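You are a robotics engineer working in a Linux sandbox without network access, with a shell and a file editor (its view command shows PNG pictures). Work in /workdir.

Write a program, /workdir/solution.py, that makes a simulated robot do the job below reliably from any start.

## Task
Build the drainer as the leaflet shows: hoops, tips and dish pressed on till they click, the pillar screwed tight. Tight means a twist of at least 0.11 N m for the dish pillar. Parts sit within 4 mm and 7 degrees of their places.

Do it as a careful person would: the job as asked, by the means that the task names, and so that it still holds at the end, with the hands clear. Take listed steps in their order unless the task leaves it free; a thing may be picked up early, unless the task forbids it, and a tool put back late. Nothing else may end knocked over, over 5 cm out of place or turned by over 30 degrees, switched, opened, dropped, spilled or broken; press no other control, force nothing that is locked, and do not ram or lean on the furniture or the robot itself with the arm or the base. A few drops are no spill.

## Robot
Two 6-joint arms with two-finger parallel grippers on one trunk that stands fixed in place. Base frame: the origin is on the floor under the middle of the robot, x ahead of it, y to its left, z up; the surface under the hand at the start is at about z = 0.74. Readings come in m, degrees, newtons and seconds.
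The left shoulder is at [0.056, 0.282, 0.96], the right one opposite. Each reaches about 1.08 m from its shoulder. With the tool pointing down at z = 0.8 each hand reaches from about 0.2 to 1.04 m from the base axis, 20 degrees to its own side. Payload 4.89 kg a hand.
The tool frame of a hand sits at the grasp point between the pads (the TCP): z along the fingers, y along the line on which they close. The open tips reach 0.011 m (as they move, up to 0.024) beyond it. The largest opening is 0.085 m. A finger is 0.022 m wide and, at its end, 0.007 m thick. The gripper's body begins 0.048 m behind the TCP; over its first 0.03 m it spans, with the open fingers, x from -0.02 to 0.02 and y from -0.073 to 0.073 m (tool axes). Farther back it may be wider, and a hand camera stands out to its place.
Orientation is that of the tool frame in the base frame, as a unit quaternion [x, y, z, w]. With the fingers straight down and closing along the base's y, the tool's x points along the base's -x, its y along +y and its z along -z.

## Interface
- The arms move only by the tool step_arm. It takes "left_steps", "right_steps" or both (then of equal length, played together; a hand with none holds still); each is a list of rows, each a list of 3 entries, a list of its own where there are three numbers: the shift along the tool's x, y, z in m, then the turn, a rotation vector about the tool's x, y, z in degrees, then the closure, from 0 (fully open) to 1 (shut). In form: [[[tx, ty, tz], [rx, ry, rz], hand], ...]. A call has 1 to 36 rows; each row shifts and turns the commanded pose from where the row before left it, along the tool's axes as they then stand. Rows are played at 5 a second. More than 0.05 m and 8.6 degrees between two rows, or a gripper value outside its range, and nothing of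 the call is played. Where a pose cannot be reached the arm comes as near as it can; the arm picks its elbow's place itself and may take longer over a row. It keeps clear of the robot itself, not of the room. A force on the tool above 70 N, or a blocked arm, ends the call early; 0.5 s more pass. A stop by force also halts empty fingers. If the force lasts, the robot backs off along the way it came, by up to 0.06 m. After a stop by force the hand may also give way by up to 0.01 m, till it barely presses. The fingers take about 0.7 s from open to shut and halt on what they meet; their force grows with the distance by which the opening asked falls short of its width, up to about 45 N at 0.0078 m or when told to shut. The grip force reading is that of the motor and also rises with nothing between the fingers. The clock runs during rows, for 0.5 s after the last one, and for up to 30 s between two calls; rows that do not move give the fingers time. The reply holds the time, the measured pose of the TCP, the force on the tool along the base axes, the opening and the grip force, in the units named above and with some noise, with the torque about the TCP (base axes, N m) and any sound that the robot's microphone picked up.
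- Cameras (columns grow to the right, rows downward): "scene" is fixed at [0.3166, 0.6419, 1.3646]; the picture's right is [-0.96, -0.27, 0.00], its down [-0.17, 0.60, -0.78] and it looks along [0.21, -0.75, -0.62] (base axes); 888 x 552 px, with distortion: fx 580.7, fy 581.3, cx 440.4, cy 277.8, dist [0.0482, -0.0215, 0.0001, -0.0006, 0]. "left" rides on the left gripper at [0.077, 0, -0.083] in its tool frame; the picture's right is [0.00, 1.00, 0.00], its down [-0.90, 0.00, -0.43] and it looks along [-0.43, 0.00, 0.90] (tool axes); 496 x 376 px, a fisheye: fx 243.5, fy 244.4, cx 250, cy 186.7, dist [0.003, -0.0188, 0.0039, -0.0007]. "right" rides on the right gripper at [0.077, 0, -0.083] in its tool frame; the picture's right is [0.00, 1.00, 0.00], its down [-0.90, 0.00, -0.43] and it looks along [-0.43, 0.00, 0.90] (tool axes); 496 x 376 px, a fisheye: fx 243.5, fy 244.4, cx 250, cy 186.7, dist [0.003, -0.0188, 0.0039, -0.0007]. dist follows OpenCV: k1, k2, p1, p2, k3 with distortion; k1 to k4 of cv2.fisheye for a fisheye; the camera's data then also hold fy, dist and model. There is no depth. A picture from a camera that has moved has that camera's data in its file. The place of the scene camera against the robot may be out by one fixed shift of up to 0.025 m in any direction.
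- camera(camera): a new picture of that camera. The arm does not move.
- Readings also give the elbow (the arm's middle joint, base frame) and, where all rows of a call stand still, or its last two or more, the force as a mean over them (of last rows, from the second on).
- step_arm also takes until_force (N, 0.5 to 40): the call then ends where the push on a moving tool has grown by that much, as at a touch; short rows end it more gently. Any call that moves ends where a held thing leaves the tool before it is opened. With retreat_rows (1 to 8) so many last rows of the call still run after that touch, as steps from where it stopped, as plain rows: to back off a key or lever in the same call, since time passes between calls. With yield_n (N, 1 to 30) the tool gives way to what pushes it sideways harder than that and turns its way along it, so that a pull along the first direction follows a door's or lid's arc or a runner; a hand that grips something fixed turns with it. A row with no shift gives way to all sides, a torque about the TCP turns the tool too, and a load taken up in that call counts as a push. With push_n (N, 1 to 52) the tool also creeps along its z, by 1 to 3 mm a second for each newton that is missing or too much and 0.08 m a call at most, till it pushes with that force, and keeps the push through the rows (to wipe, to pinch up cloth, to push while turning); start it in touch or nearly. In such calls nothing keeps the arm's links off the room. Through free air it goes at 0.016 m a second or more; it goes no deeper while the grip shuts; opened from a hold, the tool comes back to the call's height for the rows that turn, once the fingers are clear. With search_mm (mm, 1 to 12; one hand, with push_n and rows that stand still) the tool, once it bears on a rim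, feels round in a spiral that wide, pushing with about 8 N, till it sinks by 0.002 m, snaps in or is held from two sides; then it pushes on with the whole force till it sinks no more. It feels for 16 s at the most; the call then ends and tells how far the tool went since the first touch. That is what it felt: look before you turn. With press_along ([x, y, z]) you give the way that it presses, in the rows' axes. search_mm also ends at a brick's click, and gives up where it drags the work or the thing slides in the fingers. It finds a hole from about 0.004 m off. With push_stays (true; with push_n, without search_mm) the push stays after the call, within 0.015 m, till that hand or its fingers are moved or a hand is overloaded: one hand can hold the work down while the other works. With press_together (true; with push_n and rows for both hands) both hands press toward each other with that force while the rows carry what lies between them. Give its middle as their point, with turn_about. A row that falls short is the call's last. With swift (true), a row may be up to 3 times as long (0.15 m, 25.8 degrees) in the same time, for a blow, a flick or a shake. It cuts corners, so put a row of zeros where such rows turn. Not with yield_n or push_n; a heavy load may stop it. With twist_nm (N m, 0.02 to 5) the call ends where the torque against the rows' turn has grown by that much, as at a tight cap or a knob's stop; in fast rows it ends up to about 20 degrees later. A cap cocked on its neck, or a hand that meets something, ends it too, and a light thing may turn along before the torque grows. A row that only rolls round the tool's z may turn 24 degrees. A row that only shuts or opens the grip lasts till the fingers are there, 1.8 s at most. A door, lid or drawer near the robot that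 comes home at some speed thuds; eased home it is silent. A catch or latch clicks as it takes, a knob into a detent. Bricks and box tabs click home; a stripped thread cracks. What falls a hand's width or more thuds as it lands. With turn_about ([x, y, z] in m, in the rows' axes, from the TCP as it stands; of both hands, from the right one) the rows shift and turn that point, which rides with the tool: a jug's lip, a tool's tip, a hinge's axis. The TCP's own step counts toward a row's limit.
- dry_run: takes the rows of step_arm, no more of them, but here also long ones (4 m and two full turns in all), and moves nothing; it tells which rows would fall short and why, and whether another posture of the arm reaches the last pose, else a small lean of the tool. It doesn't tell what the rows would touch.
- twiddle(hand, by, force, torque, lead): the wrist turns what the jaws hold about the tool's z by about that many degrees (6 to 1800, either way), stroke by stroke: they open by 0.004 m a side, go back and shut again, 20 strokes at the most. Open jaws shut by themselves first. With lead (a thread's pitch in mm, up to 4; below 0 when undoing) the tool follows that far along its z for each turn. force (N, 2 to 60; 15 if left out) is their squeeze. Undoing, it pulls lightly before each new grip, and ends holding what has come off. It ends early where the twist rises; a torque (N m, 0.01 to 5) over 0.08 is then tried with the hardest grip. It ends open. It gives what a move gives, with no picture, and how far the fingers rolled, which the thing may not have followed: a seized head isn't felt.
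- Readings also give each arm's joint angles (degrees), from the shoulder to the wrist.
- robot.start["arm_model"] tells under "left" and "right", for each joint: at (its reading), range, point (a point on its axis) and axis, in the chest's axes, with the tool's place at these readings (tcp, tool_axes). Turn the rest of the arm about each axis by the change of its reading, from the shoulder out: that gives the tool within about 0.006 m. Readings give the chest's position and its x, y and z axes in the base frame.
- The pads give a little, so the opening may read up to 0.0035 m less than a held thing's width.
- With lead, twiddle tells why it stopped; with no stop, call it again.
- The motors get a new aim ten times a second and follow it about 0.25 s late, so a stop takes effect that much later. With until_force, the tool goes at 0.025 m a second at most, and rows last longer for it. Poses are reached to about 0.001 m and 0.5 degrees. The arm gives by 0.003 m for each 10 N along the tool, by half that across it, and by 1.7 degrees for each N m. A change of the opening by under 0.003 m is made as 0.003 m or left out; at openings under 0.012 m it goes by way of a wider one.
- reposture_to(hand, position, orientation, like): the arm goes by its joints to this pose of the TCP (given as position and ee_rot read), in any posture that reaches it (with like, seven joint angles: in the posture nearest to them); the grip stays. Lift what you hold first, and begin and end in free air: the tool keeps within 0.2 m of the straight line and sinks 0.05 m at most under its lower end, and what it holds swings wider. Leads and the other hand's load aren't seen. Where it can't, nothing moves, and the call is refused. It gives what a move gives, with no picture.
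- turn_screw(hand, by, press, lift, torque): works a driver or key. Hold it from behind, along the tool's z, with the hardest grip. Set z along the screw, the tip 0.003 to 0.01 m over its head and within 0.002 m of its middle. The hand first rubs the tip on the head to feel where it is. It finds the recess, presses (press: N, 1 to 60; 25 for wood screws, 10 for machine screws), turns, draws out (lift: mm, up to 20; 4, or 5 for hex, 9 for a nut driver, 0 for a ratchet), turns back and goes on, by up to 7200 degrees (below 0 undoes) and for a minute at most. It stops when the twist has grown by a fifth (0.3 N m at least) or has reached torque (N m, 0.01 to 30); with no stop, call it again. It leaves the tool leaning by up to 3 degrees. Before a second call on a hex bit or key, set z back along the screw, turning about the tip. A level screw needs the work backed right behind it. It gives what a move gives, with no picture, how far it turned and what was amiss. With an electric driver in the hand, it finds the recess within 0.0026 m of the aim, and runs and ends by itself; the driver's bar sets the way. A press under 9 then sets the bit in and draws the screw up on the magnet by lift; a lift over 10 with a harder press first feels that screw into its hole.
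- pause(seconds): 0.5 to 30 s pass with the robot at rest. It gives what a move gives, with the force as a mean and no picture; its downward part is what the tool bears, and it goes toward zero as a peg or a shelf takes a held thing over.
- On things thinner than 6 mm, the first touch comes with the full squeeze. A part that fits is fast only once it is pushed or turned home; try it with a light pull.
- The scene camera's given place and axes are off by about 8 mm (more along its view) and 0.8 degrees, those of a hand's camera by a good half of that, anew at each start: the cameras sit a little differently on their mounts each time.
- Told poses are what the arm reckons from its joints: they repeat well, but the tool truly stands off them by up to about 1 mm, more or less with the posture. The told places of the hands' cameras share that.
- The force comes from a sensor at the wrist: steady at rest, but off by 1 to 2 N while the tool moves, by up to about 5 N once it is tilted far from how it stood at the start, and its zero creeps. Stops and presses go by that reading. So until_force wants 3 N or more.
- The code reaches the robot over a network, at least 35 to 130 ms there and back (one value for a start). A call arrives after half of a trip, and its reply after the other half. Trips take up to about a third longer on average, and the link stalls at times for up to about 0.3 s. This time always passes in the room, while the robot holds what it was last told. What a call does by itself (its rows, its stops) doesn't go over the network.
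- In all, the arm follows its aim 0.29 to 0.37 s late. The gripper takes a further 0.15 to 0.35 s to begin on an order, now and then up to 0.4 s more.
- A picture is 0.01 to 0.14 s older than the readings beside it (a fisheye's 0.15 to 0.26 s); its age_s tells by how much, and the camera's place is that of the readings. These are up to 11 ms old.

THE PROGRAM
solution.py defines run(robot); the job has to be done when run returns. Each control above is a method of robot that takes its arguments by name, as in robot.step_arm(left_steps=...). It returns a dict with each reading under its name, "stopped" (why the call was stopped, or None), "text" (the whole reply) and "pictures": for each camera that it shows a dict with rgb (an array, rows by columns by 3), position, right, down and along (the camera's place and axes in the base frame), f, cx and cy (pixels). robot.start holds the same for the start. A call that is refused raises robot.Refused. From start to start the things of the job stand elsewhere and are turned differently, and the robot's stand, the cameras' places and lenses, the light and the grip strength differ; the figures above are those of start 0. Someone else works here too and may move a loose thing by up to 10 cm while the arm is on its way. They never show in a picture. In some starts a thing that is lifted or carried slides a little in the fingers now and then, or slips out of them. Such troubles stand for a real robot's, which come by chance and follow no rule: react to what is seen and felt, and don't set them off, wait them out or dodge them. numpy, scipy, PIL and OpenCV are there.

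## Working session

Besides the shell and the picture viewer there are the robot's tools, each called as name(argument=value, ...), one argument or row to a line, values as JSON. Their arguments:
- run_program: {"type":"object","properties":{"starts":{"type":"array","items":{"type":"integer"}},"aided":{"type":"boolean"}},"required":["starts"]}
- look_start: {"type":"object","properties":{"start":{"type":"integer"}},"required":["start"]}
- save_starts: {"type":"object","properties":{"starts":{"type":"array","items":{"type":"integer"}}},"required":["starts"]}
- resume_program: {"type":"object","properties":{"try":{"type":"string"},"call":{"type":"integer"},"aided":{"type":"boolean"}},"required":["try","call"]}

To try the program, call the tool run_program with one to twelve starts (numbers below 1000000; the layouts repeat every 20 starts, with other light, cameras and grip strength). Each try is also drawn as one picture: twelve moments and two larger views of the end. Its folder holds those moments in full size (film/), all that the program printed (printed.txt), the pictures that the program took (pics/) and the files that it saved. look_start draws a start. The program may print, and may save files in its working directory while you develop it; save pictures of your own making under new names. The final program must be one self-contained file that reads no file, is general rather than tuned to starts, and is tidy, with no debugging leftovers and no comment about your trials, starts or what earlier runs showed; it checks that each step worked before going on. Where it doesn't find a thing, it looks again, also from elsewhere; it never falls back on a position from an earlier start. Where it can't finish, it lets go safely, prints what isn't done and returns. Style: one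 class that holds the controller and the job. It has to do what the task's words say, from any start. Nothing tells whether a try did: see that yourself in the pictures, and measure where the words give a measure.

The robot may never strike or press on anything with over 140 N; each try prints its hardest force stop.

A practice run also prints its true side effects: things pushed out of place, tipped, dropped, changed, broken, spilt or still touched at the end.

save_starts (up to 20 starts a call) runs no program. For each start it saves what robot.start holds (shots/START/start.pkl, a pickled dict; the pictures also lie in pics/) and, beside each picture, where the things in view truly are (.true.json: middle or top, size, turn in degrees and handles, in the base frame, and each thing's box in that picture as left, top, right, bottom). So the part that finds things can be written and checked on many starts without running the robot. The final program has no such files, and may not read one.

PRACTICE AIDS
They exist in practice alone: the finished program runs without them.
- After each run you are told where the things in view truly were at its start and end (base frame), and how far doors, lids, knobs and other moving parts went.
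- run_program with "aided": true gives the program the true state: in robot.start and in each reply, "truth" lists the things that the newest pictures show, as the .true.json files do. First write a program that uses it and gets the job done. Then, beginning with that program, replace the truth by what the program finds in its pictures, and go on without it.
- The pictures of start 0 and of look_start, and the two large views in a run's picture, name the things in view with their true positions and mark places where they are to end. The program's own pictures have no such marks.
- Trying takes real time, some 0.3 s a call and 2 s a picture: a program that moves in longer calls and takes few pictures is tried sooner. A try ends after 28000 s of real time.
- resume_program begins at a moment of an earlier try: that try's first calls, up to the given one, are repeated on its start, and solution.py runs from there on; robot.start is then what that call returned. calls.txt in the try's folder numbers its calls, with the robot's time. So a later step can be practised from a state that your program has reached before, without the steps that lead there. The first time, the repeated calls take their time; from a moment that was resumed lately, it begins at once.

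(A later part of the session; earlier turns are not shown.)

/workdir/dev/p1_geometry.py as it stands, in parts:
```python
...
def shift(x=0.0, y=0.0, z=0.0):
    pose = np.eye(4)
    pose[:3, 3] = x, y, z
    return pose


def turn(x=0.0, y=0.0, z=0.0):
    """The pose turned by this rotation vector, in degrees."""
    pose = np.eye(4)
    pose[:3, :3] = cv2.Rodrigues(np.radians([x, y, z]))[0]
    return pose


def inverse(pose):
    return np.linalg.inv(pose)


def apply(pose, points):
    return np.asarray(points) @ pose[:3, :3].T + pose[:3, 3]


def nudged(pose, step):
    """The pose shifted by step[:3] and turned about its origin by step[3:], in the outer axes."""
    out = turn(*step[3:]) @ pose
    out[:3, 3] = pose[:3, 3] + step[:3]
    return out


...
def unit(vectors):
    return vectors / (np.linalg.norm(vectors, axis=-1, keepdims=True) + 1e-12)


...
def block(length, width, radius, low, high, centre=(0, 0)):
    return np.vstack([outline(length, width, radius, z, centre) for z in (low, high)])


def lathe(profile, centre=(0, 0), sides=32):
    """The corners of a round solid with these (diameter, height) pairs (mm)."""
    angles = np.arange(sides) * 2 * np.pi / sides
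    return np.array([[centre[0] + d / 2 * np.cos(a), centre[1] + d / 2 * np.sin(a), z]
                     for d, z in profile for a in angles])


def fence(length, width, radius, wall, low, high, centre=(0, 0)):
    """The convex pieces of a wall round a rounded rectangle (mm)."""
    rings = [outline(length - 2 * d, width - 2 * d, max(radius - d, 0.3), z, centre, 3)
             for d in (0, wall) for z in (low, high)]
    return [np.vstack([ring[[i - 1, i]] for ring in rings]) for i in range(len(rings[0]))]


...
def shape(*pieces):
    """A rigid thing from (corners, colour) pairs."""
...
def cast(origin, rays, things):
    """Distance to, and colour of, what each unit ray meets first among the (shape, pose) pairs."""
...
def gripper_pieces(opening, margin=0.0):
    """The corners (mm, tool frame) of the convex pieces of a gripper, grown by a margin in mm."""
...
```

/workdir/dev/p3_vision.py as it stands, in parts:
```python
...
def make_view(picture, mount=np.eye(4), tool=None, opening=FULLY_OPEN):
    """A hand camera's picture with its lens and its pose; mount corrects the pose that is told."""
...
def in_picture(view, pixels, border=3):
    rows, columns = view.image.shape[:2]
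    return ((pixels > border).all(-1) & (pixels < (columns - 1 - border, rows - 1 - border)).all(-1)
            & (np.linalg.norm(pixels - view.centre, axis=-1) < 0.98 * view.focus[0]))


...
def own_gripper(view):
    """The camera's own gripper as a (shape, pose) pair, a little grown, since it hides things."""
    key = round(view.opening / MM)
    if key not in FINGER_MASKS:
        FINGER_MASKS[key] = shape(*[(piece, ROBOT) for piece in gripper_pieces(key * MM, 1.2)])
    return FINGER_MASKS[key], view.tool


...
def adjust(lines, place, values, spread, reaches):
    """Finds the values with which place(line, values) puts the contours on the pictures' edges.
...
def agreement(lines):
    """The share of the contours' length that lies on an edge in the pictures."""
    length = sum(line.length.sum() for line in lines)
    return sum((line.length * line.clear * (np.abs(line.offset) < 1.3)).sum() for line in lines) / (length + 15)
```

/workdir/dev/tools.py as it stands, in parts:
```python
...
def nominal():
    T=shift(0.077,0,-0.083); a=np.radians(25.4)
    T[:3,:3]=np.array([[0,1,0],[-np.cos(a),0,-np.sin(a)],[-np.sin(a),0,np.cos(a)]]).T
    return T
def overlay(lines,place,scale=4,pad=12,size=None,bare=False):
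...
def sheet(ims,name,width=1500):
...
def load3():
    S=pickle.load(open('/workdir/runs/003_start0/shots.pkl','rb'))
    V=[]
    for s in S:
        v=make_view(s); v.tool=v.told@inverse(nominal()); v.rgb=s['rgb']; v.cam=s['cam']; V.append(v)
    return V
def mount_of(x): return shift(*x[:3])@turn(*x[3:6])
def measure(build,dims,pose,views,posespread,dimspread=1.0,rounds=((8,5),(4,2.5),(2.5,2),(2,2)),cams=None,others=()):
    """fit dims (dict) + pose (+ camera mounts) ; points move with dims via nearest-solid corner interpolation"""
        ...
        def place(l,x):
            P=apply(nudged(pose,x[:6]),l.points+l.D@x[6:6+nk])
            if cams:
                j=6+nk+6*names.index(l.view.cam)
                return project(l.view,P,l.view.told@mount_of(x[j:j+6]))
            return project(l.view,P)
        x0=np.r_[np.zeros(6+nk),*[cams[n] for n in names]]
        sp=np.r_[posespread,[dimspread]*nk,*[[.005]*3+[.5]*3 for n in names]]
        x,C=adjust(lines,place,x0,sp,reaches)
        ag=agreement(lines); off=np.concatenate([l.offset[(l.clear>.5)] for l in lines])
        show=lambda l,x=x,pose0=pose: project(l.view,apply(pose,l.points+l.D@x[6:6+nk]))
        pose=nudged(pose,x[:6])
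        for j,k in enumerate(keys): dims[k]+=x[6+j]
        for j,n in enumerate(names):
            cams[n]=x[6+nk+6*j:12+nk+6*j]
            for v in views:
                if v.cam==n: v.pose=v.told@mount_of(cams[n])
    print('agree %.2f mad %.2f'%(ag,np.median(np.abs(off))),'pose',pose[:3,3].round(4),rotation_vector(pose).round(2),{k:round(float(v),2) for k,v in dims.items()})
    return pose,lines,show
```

View /workdir/v/a.png

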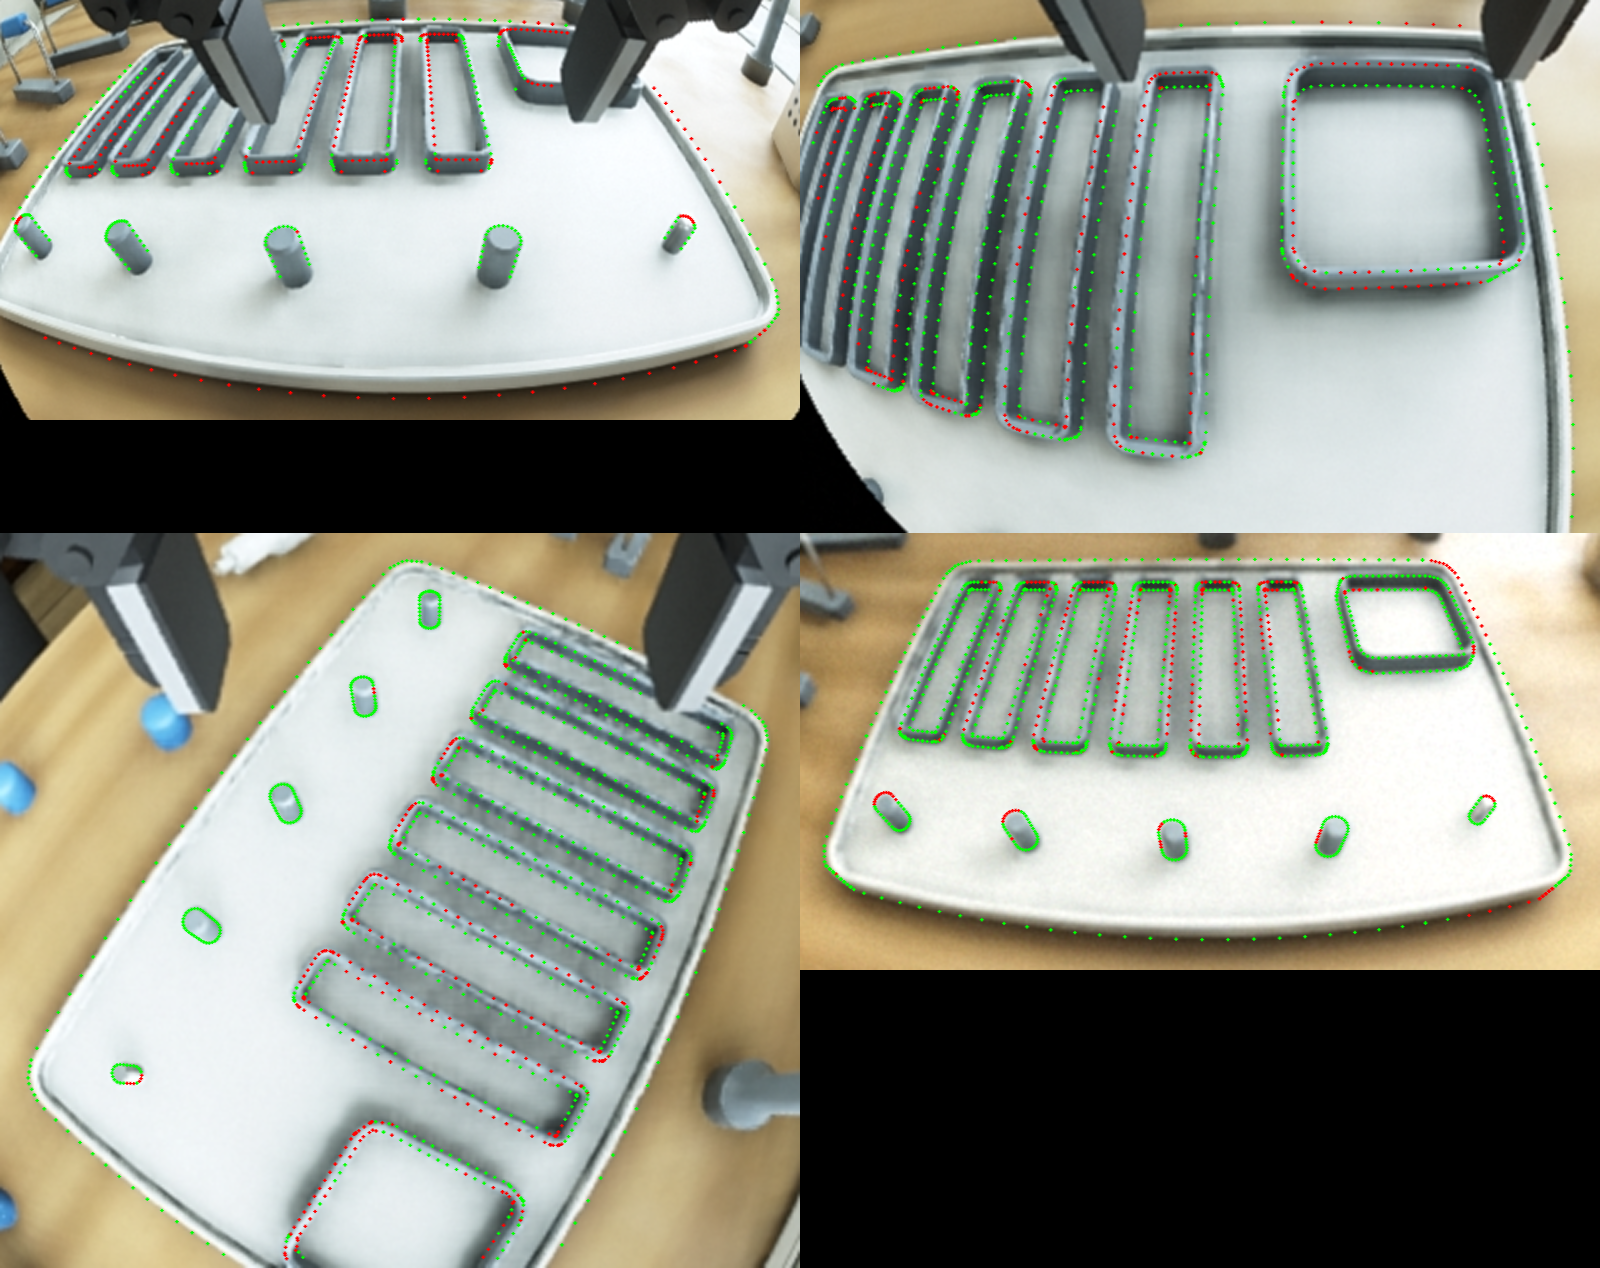

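```bash
cd /workdir; cat > dev/ba.py <<'EOF'
exec(open('/workdir/dev/tools.py').read())
from scipy.optimize import least_squares
V=load3()
def rays(v,uv,f=None,c=None):
    q=(uv-(v.centre if c is None else c))/(v.focus if f is None else f); r=np.linalg.norm(q,axis=1); t=r.copy(); k=v.lens
    for _ in range(8): t=r/(1+t**2*(k[0]+t**2*(k[1]+t**2*(k[2]+t**2*k[3]))))
    return np.c_[q/r[:,None]*np.sin(t)[:,None],np.cos(t)]
# track leaflet corners through rectified views
S2=pickle.load(open('/workdir/runs/002_start0/shots.pkl','rb'))
V2=[make_view(s) for s in S2[:-1]]
for v,s in zip(V2,S2): v.rgb=s['rgb']; v.cam='right'; v.tool=v.told@inverse(nominal())
W=V2+V[:26]
sift=cv2.SIFT_create(contrastThreshold=0.02)
for v in W:
    g=cv2.resize(cv2.cvtColor(v.rgb,cv2.COLOR_RGB2GRAY),None,fx=2,fy=2,interpolation=cv2.INTER_CUBIC)
    k,d=sift.detectAndCompute(g,None); uv=(np.array([a.pt for a in k])-0.25+0.5)/2-0.5; sz=np.array([a.size for a in k])
    dep,_=cast(v.pose[:3,3],rays(v,uv)@v.pose[:3,:3].T,[own_gripper(v)])
    ok=np.isinf(dep)&in_picture(v,uv,8)&(sz<14); v.uv=uv[ok]; v.d=d[ok]
M=[];bf=cv2.BFMatcher()
for i in range(len(W)):
    for j in range(i):
        m=np.array([(a.queryIdx,a.trainIdx) for a,b in bf.knnMatch(W[i].d,W[j].d,k=2) if a.distance<.62*b.distance])
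        if len(m)<10 or gap(W[i].told,W[j].told)[0]<.03: continue
        M.append((i,j,W[i].uv[m[:,0]],W[j].uv[m[:,1]]))
def res(x,per):
    out=[];mt=mount_of(x[:6]*[1e-3,1e-3,1e-3,1,1,1]);f=W[0].focus+x[6];c=W[0].centre+x[7:9]
    P=[v.told@mt for v in W]
    if per: P=[nudged(p,x[9+6*i:15+6*i]*[1e-3,1e-3,1e-3,1,1,1]) for i,p in enumerate(P)]
    for i,j,a,b in M:
        ra=rays(W[i],a,f,c)@P[i][:3,:3].T; rb=rays(W[j],b,f,c)@P[j][:3,:3].T; t=unit(P[i][:3,3]-P[j][:3,3])
        na=np.cross(t,ra);nb=np.cross(t,rb)
        out.append((na*rb).sum(1)/np.sqrt((na**2).sum(1)+(nb**2).sum(1))*243)
    return np.concatenate(out)
print(len(M),sum(len(m[2]) for m in M))
for name,sp in (('mount',[5,5,5,.5,.5,.5,1e-3,1e-3,1e-3]),('intr',[5,5,5,.5,.5,.5,3,3,3]),('per',[5,5,5,.5,.5,.5,1e-3,1e-3,1e-3]+[.4,.4,.4,.04,.04,.04]*len(W)),('per+intr',[5,5,5,.5,.5,.5,3,3,3]+[.4,.4,.4,.04,.04,.04]*len(W))):
    sp=np.array(sp);x=np.zeros(len(sp));per=len(sp)>9
    for it,s in enumerate((3,1,.4,.3)):
        r=res(x,per)
        if it in(0,2): J=np.array([(res(x+1e-3*d,per)-r)*1e3 for d in np.diag(sp)]).T
        st=np.zeros(len(sp))
        for _ in range(8):
            w=1/(1+((r+J@st)/s)**2)/s**2*.2; H=J.T@(J*w[:,None])+np.eye(len(sp)); st=-np.linalg.solve(H,J.T@(w*r)+x/sp)
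        x+=st*sp
    print(name,np.median(np.abs(res(x,per))).round(3),x[:9].round(2),(np.sqrt(np.diag(np.linalg.inv(H)))*sp)[:9].round(2))
    if per: print(x[9:].reshape(-1,6).std(0).round(3))
EOF
time python3 dev/ba.py
```

```text
476 22182
mount 0.389 [ 3.6   3.73  2.06 -0.37  0.42  0.26 -0.    0.   -0.  ] [0.06 0.07 0.06 0.01 0.01 0.01 0.   0.   0.  ]
intr 0.388 [ 3.67  3.72  2.31 -0.33  0.6   0.25 -0.19  0.75 -0.17] [0.07 0.09 0.13 0.03 0.05 0.01 0.1  0.21 0.14]
per 0.233 [ 3.76  4.07  1.91 -0.33  0.35  0.28  0.    0.   -0.  ] [0.17 0.22 0.24 0.02 0.03 0.03 0.   0.   0.  ]
[0.167 0.134 0.191 0.013 0.019 0.011]
per+intr 0.234 [ 3.69  3.91  1.37 -0.3   0.36  0.28  0.46 -0.02 -0.21] [0.18 0.24 0.31 0.05 0.07 0.03 0.17 0.3  0.24]
[0.17  0.128 0.204 0.013 0.019 0.011]
real	2m43.845s
user	2m31.925s
sys	0m2.497s
```

```bash
cd /workdir; python3 - <<'EOF'
s=open('dev/tools.py').read()
s=s.replace('''            P=apply(nudged(pose,x[:6]),l.points+l.D@x[6:6+nk])
''','''            P=apply(nudged(pose,x[:6]),l.points+l.D@x[6:6+nk])+x[l.j:l.j+3]
''')
s=s.replace('''        x,C=adjust(lines''','''        for n,l in enumerate(lines): l.j=len(x0)+3*n
        x0=np.r_[x0,np.zeros(3*len(lines))]; sp=np.r_[sp,[.0002]*3*len(lines)]
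        x,C=adjust(lines''')
s=s.replace("apply(pose,l.points+l.D@x[6:6+nk]))","apply(pose,l.points+l.D@x[6:6+nk])+x[l.j:l.j+3])")
s=s.replace("v.cam=s['cam']; V.append(v)","v.cam=s['cam']; V.append(v)\n        if v.cam=='right': v.pose=v.told@mount_of([.00376,.00407,.0019,-.33,.35,.28])")
open('dev/tools.py','w').write(s)
EOF
cat > dev/m1.py <<'EOF'
exec(open('/workdir/dev/tools.py').read())
V=load3()
def tray(d,raw=False):
    p=[(block(d['L']-4,d['W']-4,11,d['bot'],d['floor']),FLOOR)]
    p+=[(c,FLOOR) for c in fence(d['L'],d['W'],13,3,d['bot'],d['rim'])]
    for i in range(6): p+=[(c,GREY) for c in fence(d['sl'],d['sw'],4,d['swall'],d['floor'],d['sh'],(d['sx'],d['sy']-i*d['sp']))]
    p+=[(c,GREY) for c in fence(d['cw'],d['cw'],9,d['cwall'],d['floor'],d['ch'],(d['cx'],d['cy']))]
    for i in range(4): p+=[(lathe([(d['pd'],d['floor']),(d['pd'],d['ph']-1),(d['pd']-2,d['ph'])],(d['px'],d['py']-i*d['pp']),24),GREY)]
    p+=[(lathe([(d['td'],d['floor']),(d['td'],d['th']-1),(d['td']-2,d['th'])],(d['tx'],d['ty']),16),STEEL)]
    return p if raw else shape(*p)
d=dict(bot=1,L=197,W=295,floor=8,rim=13,sl=107,sw=23,swall=3,sh=15,sx=28,sy=121.5,sp=33,cw=63,cwall=3,ch=18,cx=50,cy=-105,pd=9.5,ph=24,px=-66,py=118,pp=56,td=6,th=20,tx=-60,ty=-112)
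pose=shift(0.5898,-0.019,0.74)
pose,lines,show=measure(tray,d,pose,[V[i] for i in range(17)],[.01,.01,0,0,0,2],.5,((4,3),(2.5,2),(2,2)))
print([round(agreement([l]),2) for l in lines])
pickle.dump((pose,d),open('/workdir/dev/cal0.pkl','wb'))
sheet(overlay([lines[i] for i in (12,13,3,10)],show,size=800),'/workdir/v/a.png',1700)
ims=[]
for i,(r0,r1,c0,c1) in ((20,(140,240,140,330)),(19,(180,290,170,360)),(22,(120,260,190,300)),(24,(120,210,210,300)),(29,(30,210,180,330)),(28,(100,230,180,310)),(32,(140,290,200,320)),(15,(80,240,220,290)),(50,(150,340,130,380)),(52,(130,376,190,310))):
    m=V[i].rgb[::-1,::-1][r0:r1,c0:c1]; s=420/m.shape[0]; ims.append(cv2.resize(m,None,fx=s,fy=s,interpolation=cv2.INTER_CUBIC))
sheet(ims,'/workdir/v/b.png',1650)
EOF
python3 dev/m1.py
```

```text
agree 0.78 mad 0.38 pose [ 0.5898 -0.0185  0.74  ] [0.   0.   0.01] {'bot': 4.2, 'L': 197.53, 'W': 294.99, 'floor': 7.98, 'rim': 13.04, 'sl': 106.95, 'sw': 22.93, 'swall': 3.25, 'sh': 12.69, 'sx': 28.11, 'sy': 121.86, 'sp': 33.01, 'cw': 62.03, 'cwall': 1.61, 'ch': 18.08, 'cx': 49.16, 'cy': -104.34, 'pd': 9.23, 'ph': 24.21, 'px': -65.98, 'py': 117.77, 'pp': 55.97, 'td': 6.95, 'th': 20.44, 'tx': -60.34, 'ty': -112.24}
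[np.float64(0.81), np.float64(0.77), np.float64(0.78), np.float64(0.78), np.float64(0.84), np.float64(0.81), np.float64(0.79), np.float64(0.79), np.float64(0.84), np.float64(0.8), np.float64(0.85), np.float64(0.78), np.float64(0.78), np.float64(0.71), np.float64(0.66), np.float64(0.69), np.float64(0.73)]
```

View /workdir/v/b.png

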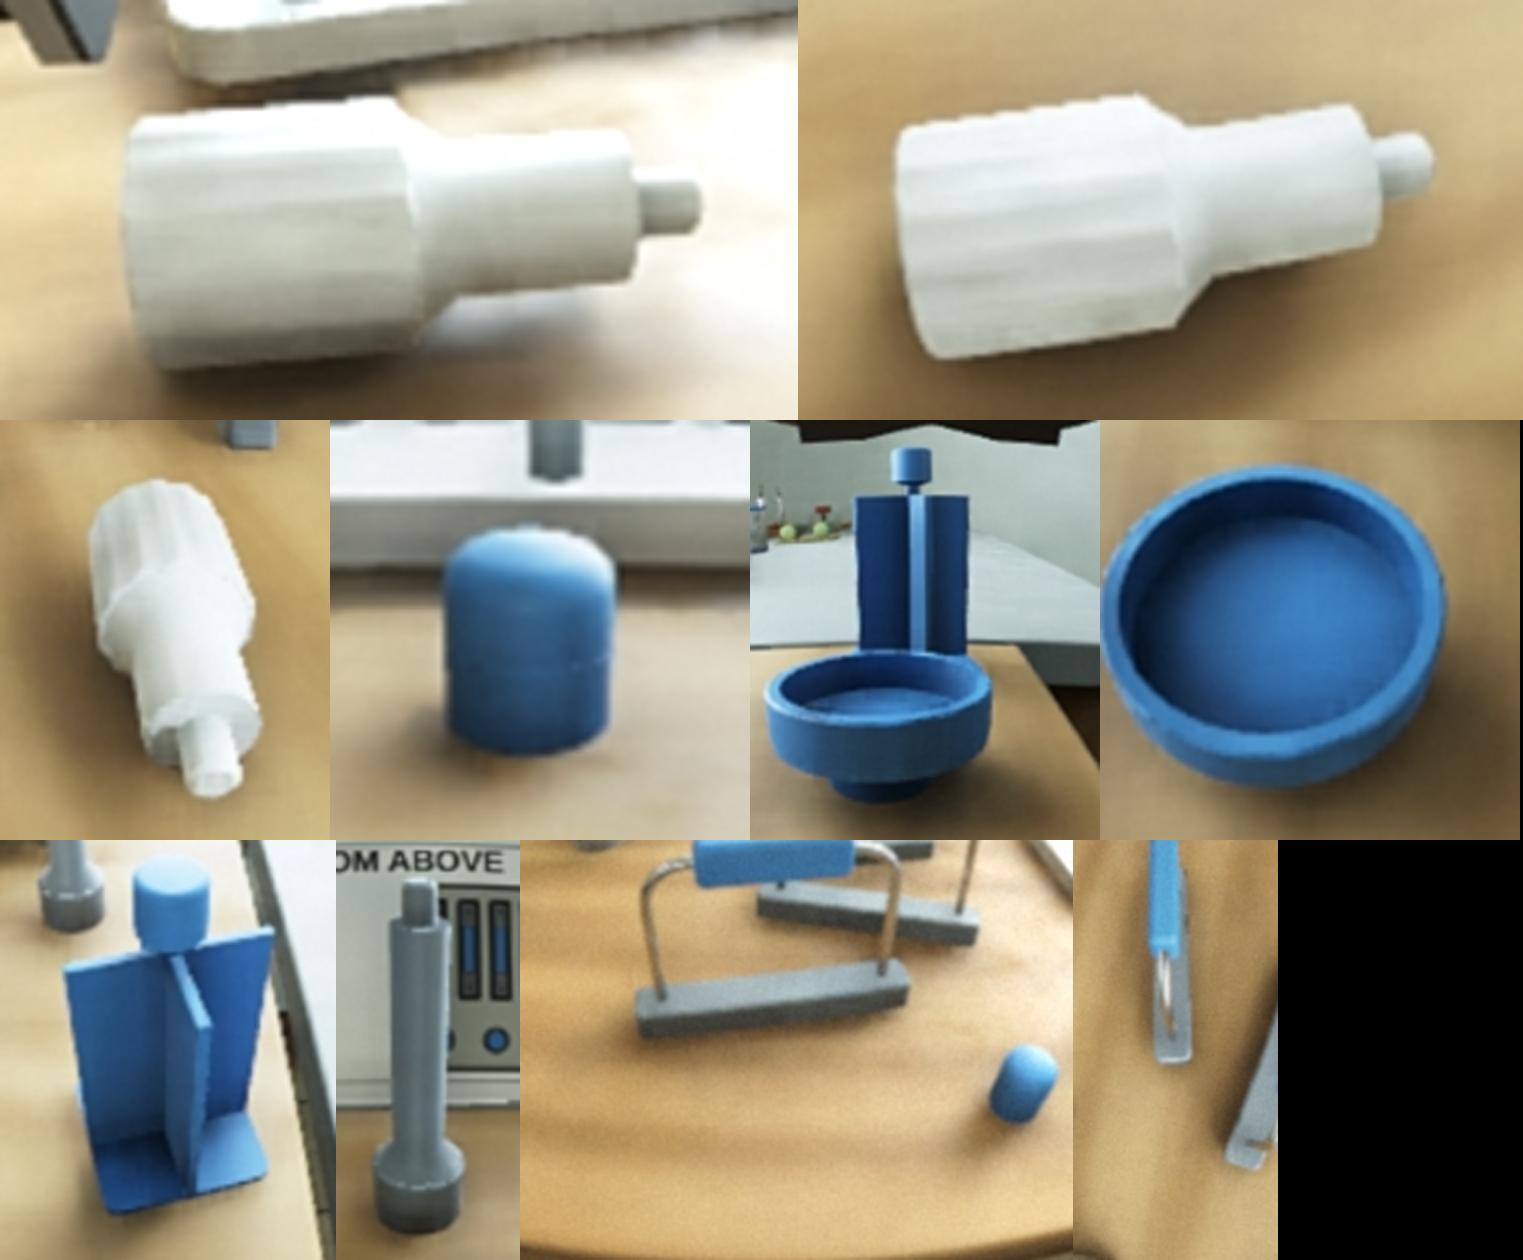

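```bash
cd /workdir; cat > dev/m2.py <<'EOF'
exec(open('/workdir/dev/tools.py').read())
V=load3()
def B(f): return lambda d,raw=False: f(d) if raw else shape(*f(d))
def rod(a,b,dia):
    a,b=np.array(a,float),np.array(b,float); R=Rotation.align_vectors([b-a],[UP])[0].as_matrix()
    return lathe([(dia,0),(dia,np.linalg.norm(b-a))],sides=10)@R.T+a
tr,dt=pickle.load(open('/workdir/dev/cal0.pkl','rb'))
TR=(shape((block(197.5,295,13,1,13),FLOOR)),tr)
ims=[]
R=((10,6),(5,3),(3,2.5),(2,2))
def go(name,f,d,pose,ids,sp,show_ids,R=R):
    print(name,end=' ')
    pose,_,_=measure(B(f),dict(d),pose,[V[i] for i in ids],sp,.001,R[:2],others=[TR]) 
    pose,lines,show=measure(B(f),d,pose,[V[i] for i in ids],sp,1.,R[1:],others=[TR])
    ims.extend(overlay([l for l in lines if any(l.view is V[i] for i in show_ids)],show,size=380)); return pose
XY=[.01,.01,0,0,0,0]
go('tip',lambda d:[(lathe([(d['d'],0),(d['d'],d['h1']),(d['d2'],(d['h1']+d['h'])/2+1),(d['d3'],d['h'])]),BLUE)],dict(d=18.5,h1=17,d2=16,d3=10,h=22),shift(.449,-.007,.74),[10,11,18,19,20,21,23,24,25],XY,[23,24])
go('dish',lambda d:[(lathe([(d['d1'],0),(d['d1'],d['h1'])]),BLUE),(lathe([(d['d1'],d['h1']),(d['d'],d['h2']),(d['d'],d['h']-.7),(d['d']-1.4,d['h'])]),BLUE)],dict(d1=28,h1=10,d=52,h2=14,h=27),shift(.402,-.25,.74),[26,27,28,29,30,31,32,33,34],XY,[28,29,32],((20,10),(6,4),(3,2.5),(2,2)))
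go('div',lambda d:[(block(d['w'],d['w'],4,0,d['h0']),BLUE),(block(d['fw'],3,.3,d['h0'],d['h1']),BLUE),(block(3,d['fw'],.3,d['h0'],d['h1']),BLUE),(lathe([(6,d['h1']),(6,d['h2'])],sides=12),BLUE),(lathe([(d['kd'],d['h2']),(d['kd'],d['h']-1),(d['kd']-2,d['h'])]),BLUE)],dict(w=48,h0=3,fw=47,h1=74,h2=80,kd=16,h=94),shift(.389,-.334,.74)@turn(z=103),[26,27,28,29,30,31,32,33,34],[.01,.01,0,0,0,2],[29,32])
go('peg',lambda d:[(lathe([(d['d'],0),(d['d'],d['h0']),(d['d1'],d['h1'])]),GREY),(lathe([(d['d1'],d['h1']),(d['d2'],d['h2'])]),GREY),(lathe([(d['d3'],d['h2']),(d['d3'],d['h']-.7),(d['d3']-1.4,d['h'])]),GREY)],dict(d=25.5,h0=17,d1=16,h1=23,d2=14,h2=85,d3=8,h=95),shift(.728,-.03,.74),[2,3,4,7,8,9,12,15,16,17],XY,[15,17])
go('pillar',lambda d:[(lathe([(d['d'],-15),(d['d'],d['h0']),(d['d1'],d['h1'])]),WHITE),(lathe([(d['d1'],d['h1']),(d['d1'],d['h2'])]),WHITE),(lathe([(d['d3'],d['h2']),(d['d3'],d['h']-.7),(d['d3']-1.4,d['h'])]),WHITE)],dict(d=27,h0=15,d1=17,h1=20,h2=38,d3=7,h=45),shift(.425,.125,.7535)@turn(z=-110)@turn(y=90),[18,19,20,21,22,23,24],[.01,.01,.001,0,0,5],[19,20,22],((25,15,8),(8,4),(3,2.5),(2,2)))
go('cup',lambda d:[(block(d['w'],d['w'],d['r'],0,d['h']),STEEL),(block(d['wi'],d['wi'],4,d['h']-.1,d['h']+.05),DARK)],dict(w=56,r=6,h=80,wi=51),shift(.574,-.277,.74)@turn(z=158),[0,1,7,8,9,10,26,27,30,31,32],[.01,.01,0,0,0,2],[27,30])
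# left camera against the tray
exec(open('/workdir/dev/m1.py').read().split('d=dict')[0].split('V=load3()')[1])
cams={'left':np.array([-1.6,-1.9,-5.5,-.6e3,.4e3,0])*1e-3}
for v in V[39:54]: v.pose=v.told@mount_of(cams['left'])
p2,_,_=measure(lambda d,raw=False:tray(dt,raw),{},tr,V[39:49],[.01,.01,0,0,0,2],0,((4,3),(2.5,2)),cams); print(cams)
for v in V[39:54]: v.pose=v.told@mount_of(cams['left'])
def hoop(d):
    p=[(block(d['L'],d['w'],1.5,0,d['h0']),GREY),(block(d['sl'],d['sw'],1.5,d['s0'],d['s1']),BLUE)]
    return p
go('hoop',hoop,dict(L=100,w=16,h0=12,sl=46,sw=11,s0=60,s1=73),shift(.431,.285,.74)@turn(z=99),[49,50,51,52,53],[.01,.01,0,0,0,2],[49,50,52])
go('hoop',hoop,dict(L=100,w=16,h0=12,sl=46,sw=11,s0=60,s1=73),shift(.485,.243,.74)@turn(z=76),[49,50,51,52,53,11,18,19,20,21,22,3,2],[.01,.01,0,0,0,2],[])
sheet(ims,'/workdir/v/b.png',1650)
EOF
python3 dev/m2.py
```

```text
tip agree 0.95 mad 0.31 pose [ 0.4487 -0.0062  0.74  ] [0. 0. 0.] {'d': 18.5, 'h1': 17.0, 'd2': 16.0, 'd3': 10.0, 'h': 22.0}
agree 0.97 mad 0.18 pose [ 0.4488 -0.0063  0.74  ] [0. 0. 0.] {'d': 18.83, 'h1': 16.9, 'd2': 16.4, 'd3': 10.07, 'h': 20.04}
dish agree 0.36 mad 0.74 pose [ 0.4005 -0.2317  0.74  ] [0. 0. 0.] {'d1': 28.0, 'h1': 10.0, 'd': 52.0, 'h2': 14.0, 'h': 27.0}
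agree 0.98 mad 0.14 pose [ 0.3998 -0.2289  0.74  ] [0. 0. 0.] {'d1': 27.6, 'h1': 10.0, 'd': 56.83, 'h2': 14.41, 'h': 28.04}
div agree 0.92 mad 0.35 pose [ 0.3894 -0.3334  0.74  ] [  0.     0.   102.93] {'w': 48.0, 'h0': 3.0, 'fw': 47.0, 'h1': 74.0, 'h2': 80.0, 'kd': 16.0, 'h': 94.0}
agree 0.93 mad 0.22 pose [ 0.3895 -0.3334  0.74  ] [  0.     0.   102.94] {'w': 47.55, 'h0': 4.47, 'fw': 47.53, 'h1': 73.44, 'h2': 79.7, 'kd': 15.52, 'h': 93.4}
peg agree 0.84 mad 0.47 pose [ 0.728  -0.0299  0.74  ] [0. 0. 0.] {'d': 25.5, 'h0': 17.0, 'd1': 16.0, 'h1': 23.0, 'd2': 14.0, 'h2': 85.0, 'd3': 8.0, 'h': 95.0}
agree 0.87 mad 0.42 pose [ 0.728  -0.0299  0.74  ] [0. 0. 0.] {'d': 25.35, 'h0': 17.52, 'd1': 14.66, 'h1': 22.61, 'd2': 13.96, 'h2': 84.4, 'd3': 8.4, 'h': 94.32}
pillar agree 0.45 mad 0.81 pose [0.4192 0.1246 0.7542] [ 78.13  63.1  -78.13] {'d': 27.0, 'h0': 15.0, 'd1': 17.0, 'h1': 20.0, 'h2': 38.0, 'd3': 7.0, 'h': 45.0}
agree 0.87 mad 0.30 pose [0.4201 0.1248 0.7526] [ 77.77  63.37 -77.77] {'d': 29.42, 'h0': 13.6, 'd1': 18.85, 'h1': 19.99, 'h2': 39.78, 'd3': 8.78, 'h': 48.21}
cup agree 0.72 mad 0.60 pose [ 0.5749 -0.2762  0.74  ] [  0.     0.   158.35] {'w': 56.0, 'r': 6.0, 'h': 80.0, 'wi': 51.0}
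agree 0.86 mad 0.39 pose [ 0.5745 -0.2763  0.74  ] [  0.     0.   158.06] {'w': 54.9, 'r': 5.61, 'h': 78.89, 'wi': 48.71}
agree 0.74 mad 0.45 pose [ 0.5902 -0.0202  0.74  ] [ 0.    0.   -0.14] {}
{'left': array([-0.00043558, -0.00099786, -0.00453249, -0.42824671, -0.03413701,
        0.2384365 ])}
hoop agree 0.72 mad 0.65 pose [0.4314 0.2841 0.74  ] [ 0.    0.   99.25] {'L': 100.0, 'w': 16.0, 'h0': 12.0, 'sl': 46.0, 'sw': 11.0, 's0': 60.0, 's1': 73.0}
agree 0.92 mad 0.38 pose [0.4313 0.2843 0.74  ] [ 0.    0.   99.27] {'L': 99.93, 'w': 15.99, 'h0': 11.15, 'sl': 46.81, 'sw': 9.58, 's0': 58.51, 's1': 70.6}
hoop agree 0.67 mad 0.56 pose [0.485  0.2426 0.74  ] [ 0.    0.   75.65] {'L': 100.0, 'w': 16.0, 'h0': 12.0, 'sl': 46.0, 'sw': 11.0, 's0': 60.0, 's1': 73.0}
agree 0.84 mad 0.40 pose [0.4851 0.2431 0.74  ] [ 0.    0.   75.77] {'L': 96.15, 'w': 15.75, 'h0': 12.26, 'sl': 46.47, 'sw': 8.85, 's0': 58.45, 's1': 71.62}
```

View /workdir/v/b.png

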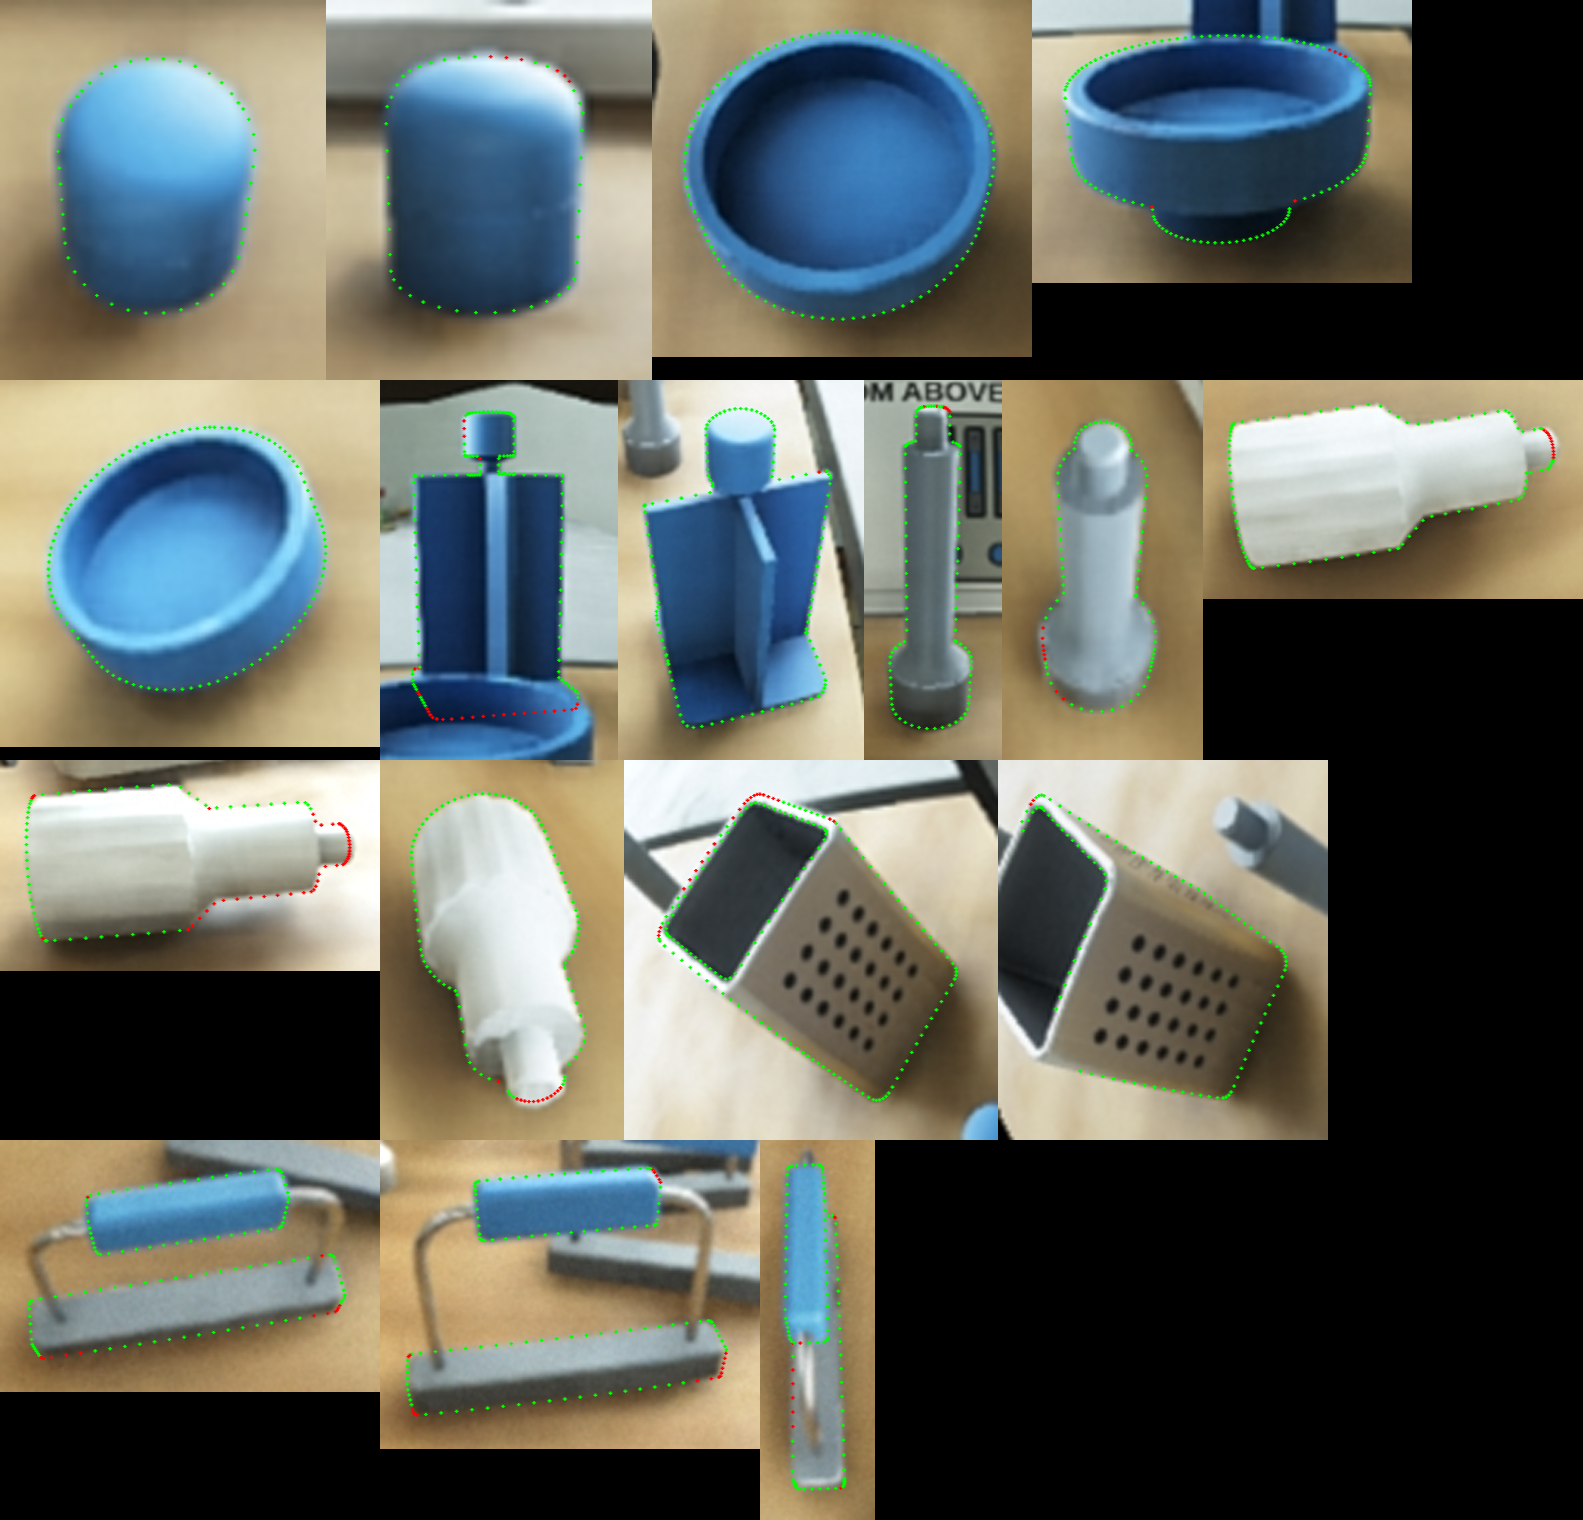

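```bash
cd /workdir; cat > dev/m3.py <<'EOF'
exec(open('/workdir/dev/tools.py').read())
V=load3()
for v in V:
    if v.cam=='left': v.pose=v.told@mount_of([-0.00044,-0.001,-0.0045,-0.43,-0.03,0.24])
def draw(v,tool,w,extra=(),s=1.5):
    im=np.clip(255*(v.rgb/255.)**.6,0,255).astype(np.uint8); im=cv2.resize(im,None,fx=s,fy=s,interpolation=cv2.INTER_CUBIC)
    body=shape(*[(p,ROBOT) for p in gripper_pieces(w)+list(extra)])
    uv=np.stack(np.meshgrid(np.arange(im.shape[1]),np.arange(im.shape[0])),-1).reshape(-1,2); uv=(uv+.5)/s-.5
    q=(uv-v.centre)/v.focus; r=np.linalg.norm(q,axis=1)+1e-9; t=r.copy(); k=v.lens
    for _ in range(8): t=r/(1+t**2*(k[0]+t**2*(k[1]+t**2*(k[2]+t**2*k[3]))))
    d=np.c_[q/r[:,None]*np.sin(t)[:,None],np.cos(t)]@v.pose[:3,:3].T
    m=np.isfinite(cast(v.pose[:3,3],d,[(body,tool)])[0]).reshape(im.shape[:2]).astype(np.uint8)
    cv2.drawContours(im,cv2.findContours(m,cv2.RETR_LIST,cv2.CHAIN_APPROX_NONE)[0],-1,(255,0,0),1)
    return im[::-1,::-1]
ims=[]
cam=apply(nominal()*np.array([[1,1,1,1e3]]*3+[[1,1,1,1]]),block(34,30,2,-28,2))
for i,w in ((54,.0853),(58,0),(60,.0853),(64,0)): ims.append(draw(V[i],V[i+1].tool,w,[cam])[:,120:620])
for i,w in ((55,.0853),(57,.0425),(66,.0168)): ims.append(draw(V[i],V[i].tool,w)[:300])
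sheet(ims,'/workdir/v/b.png',1550)
EOF
python3 dev/m3.py
```

```text
(no output)
```

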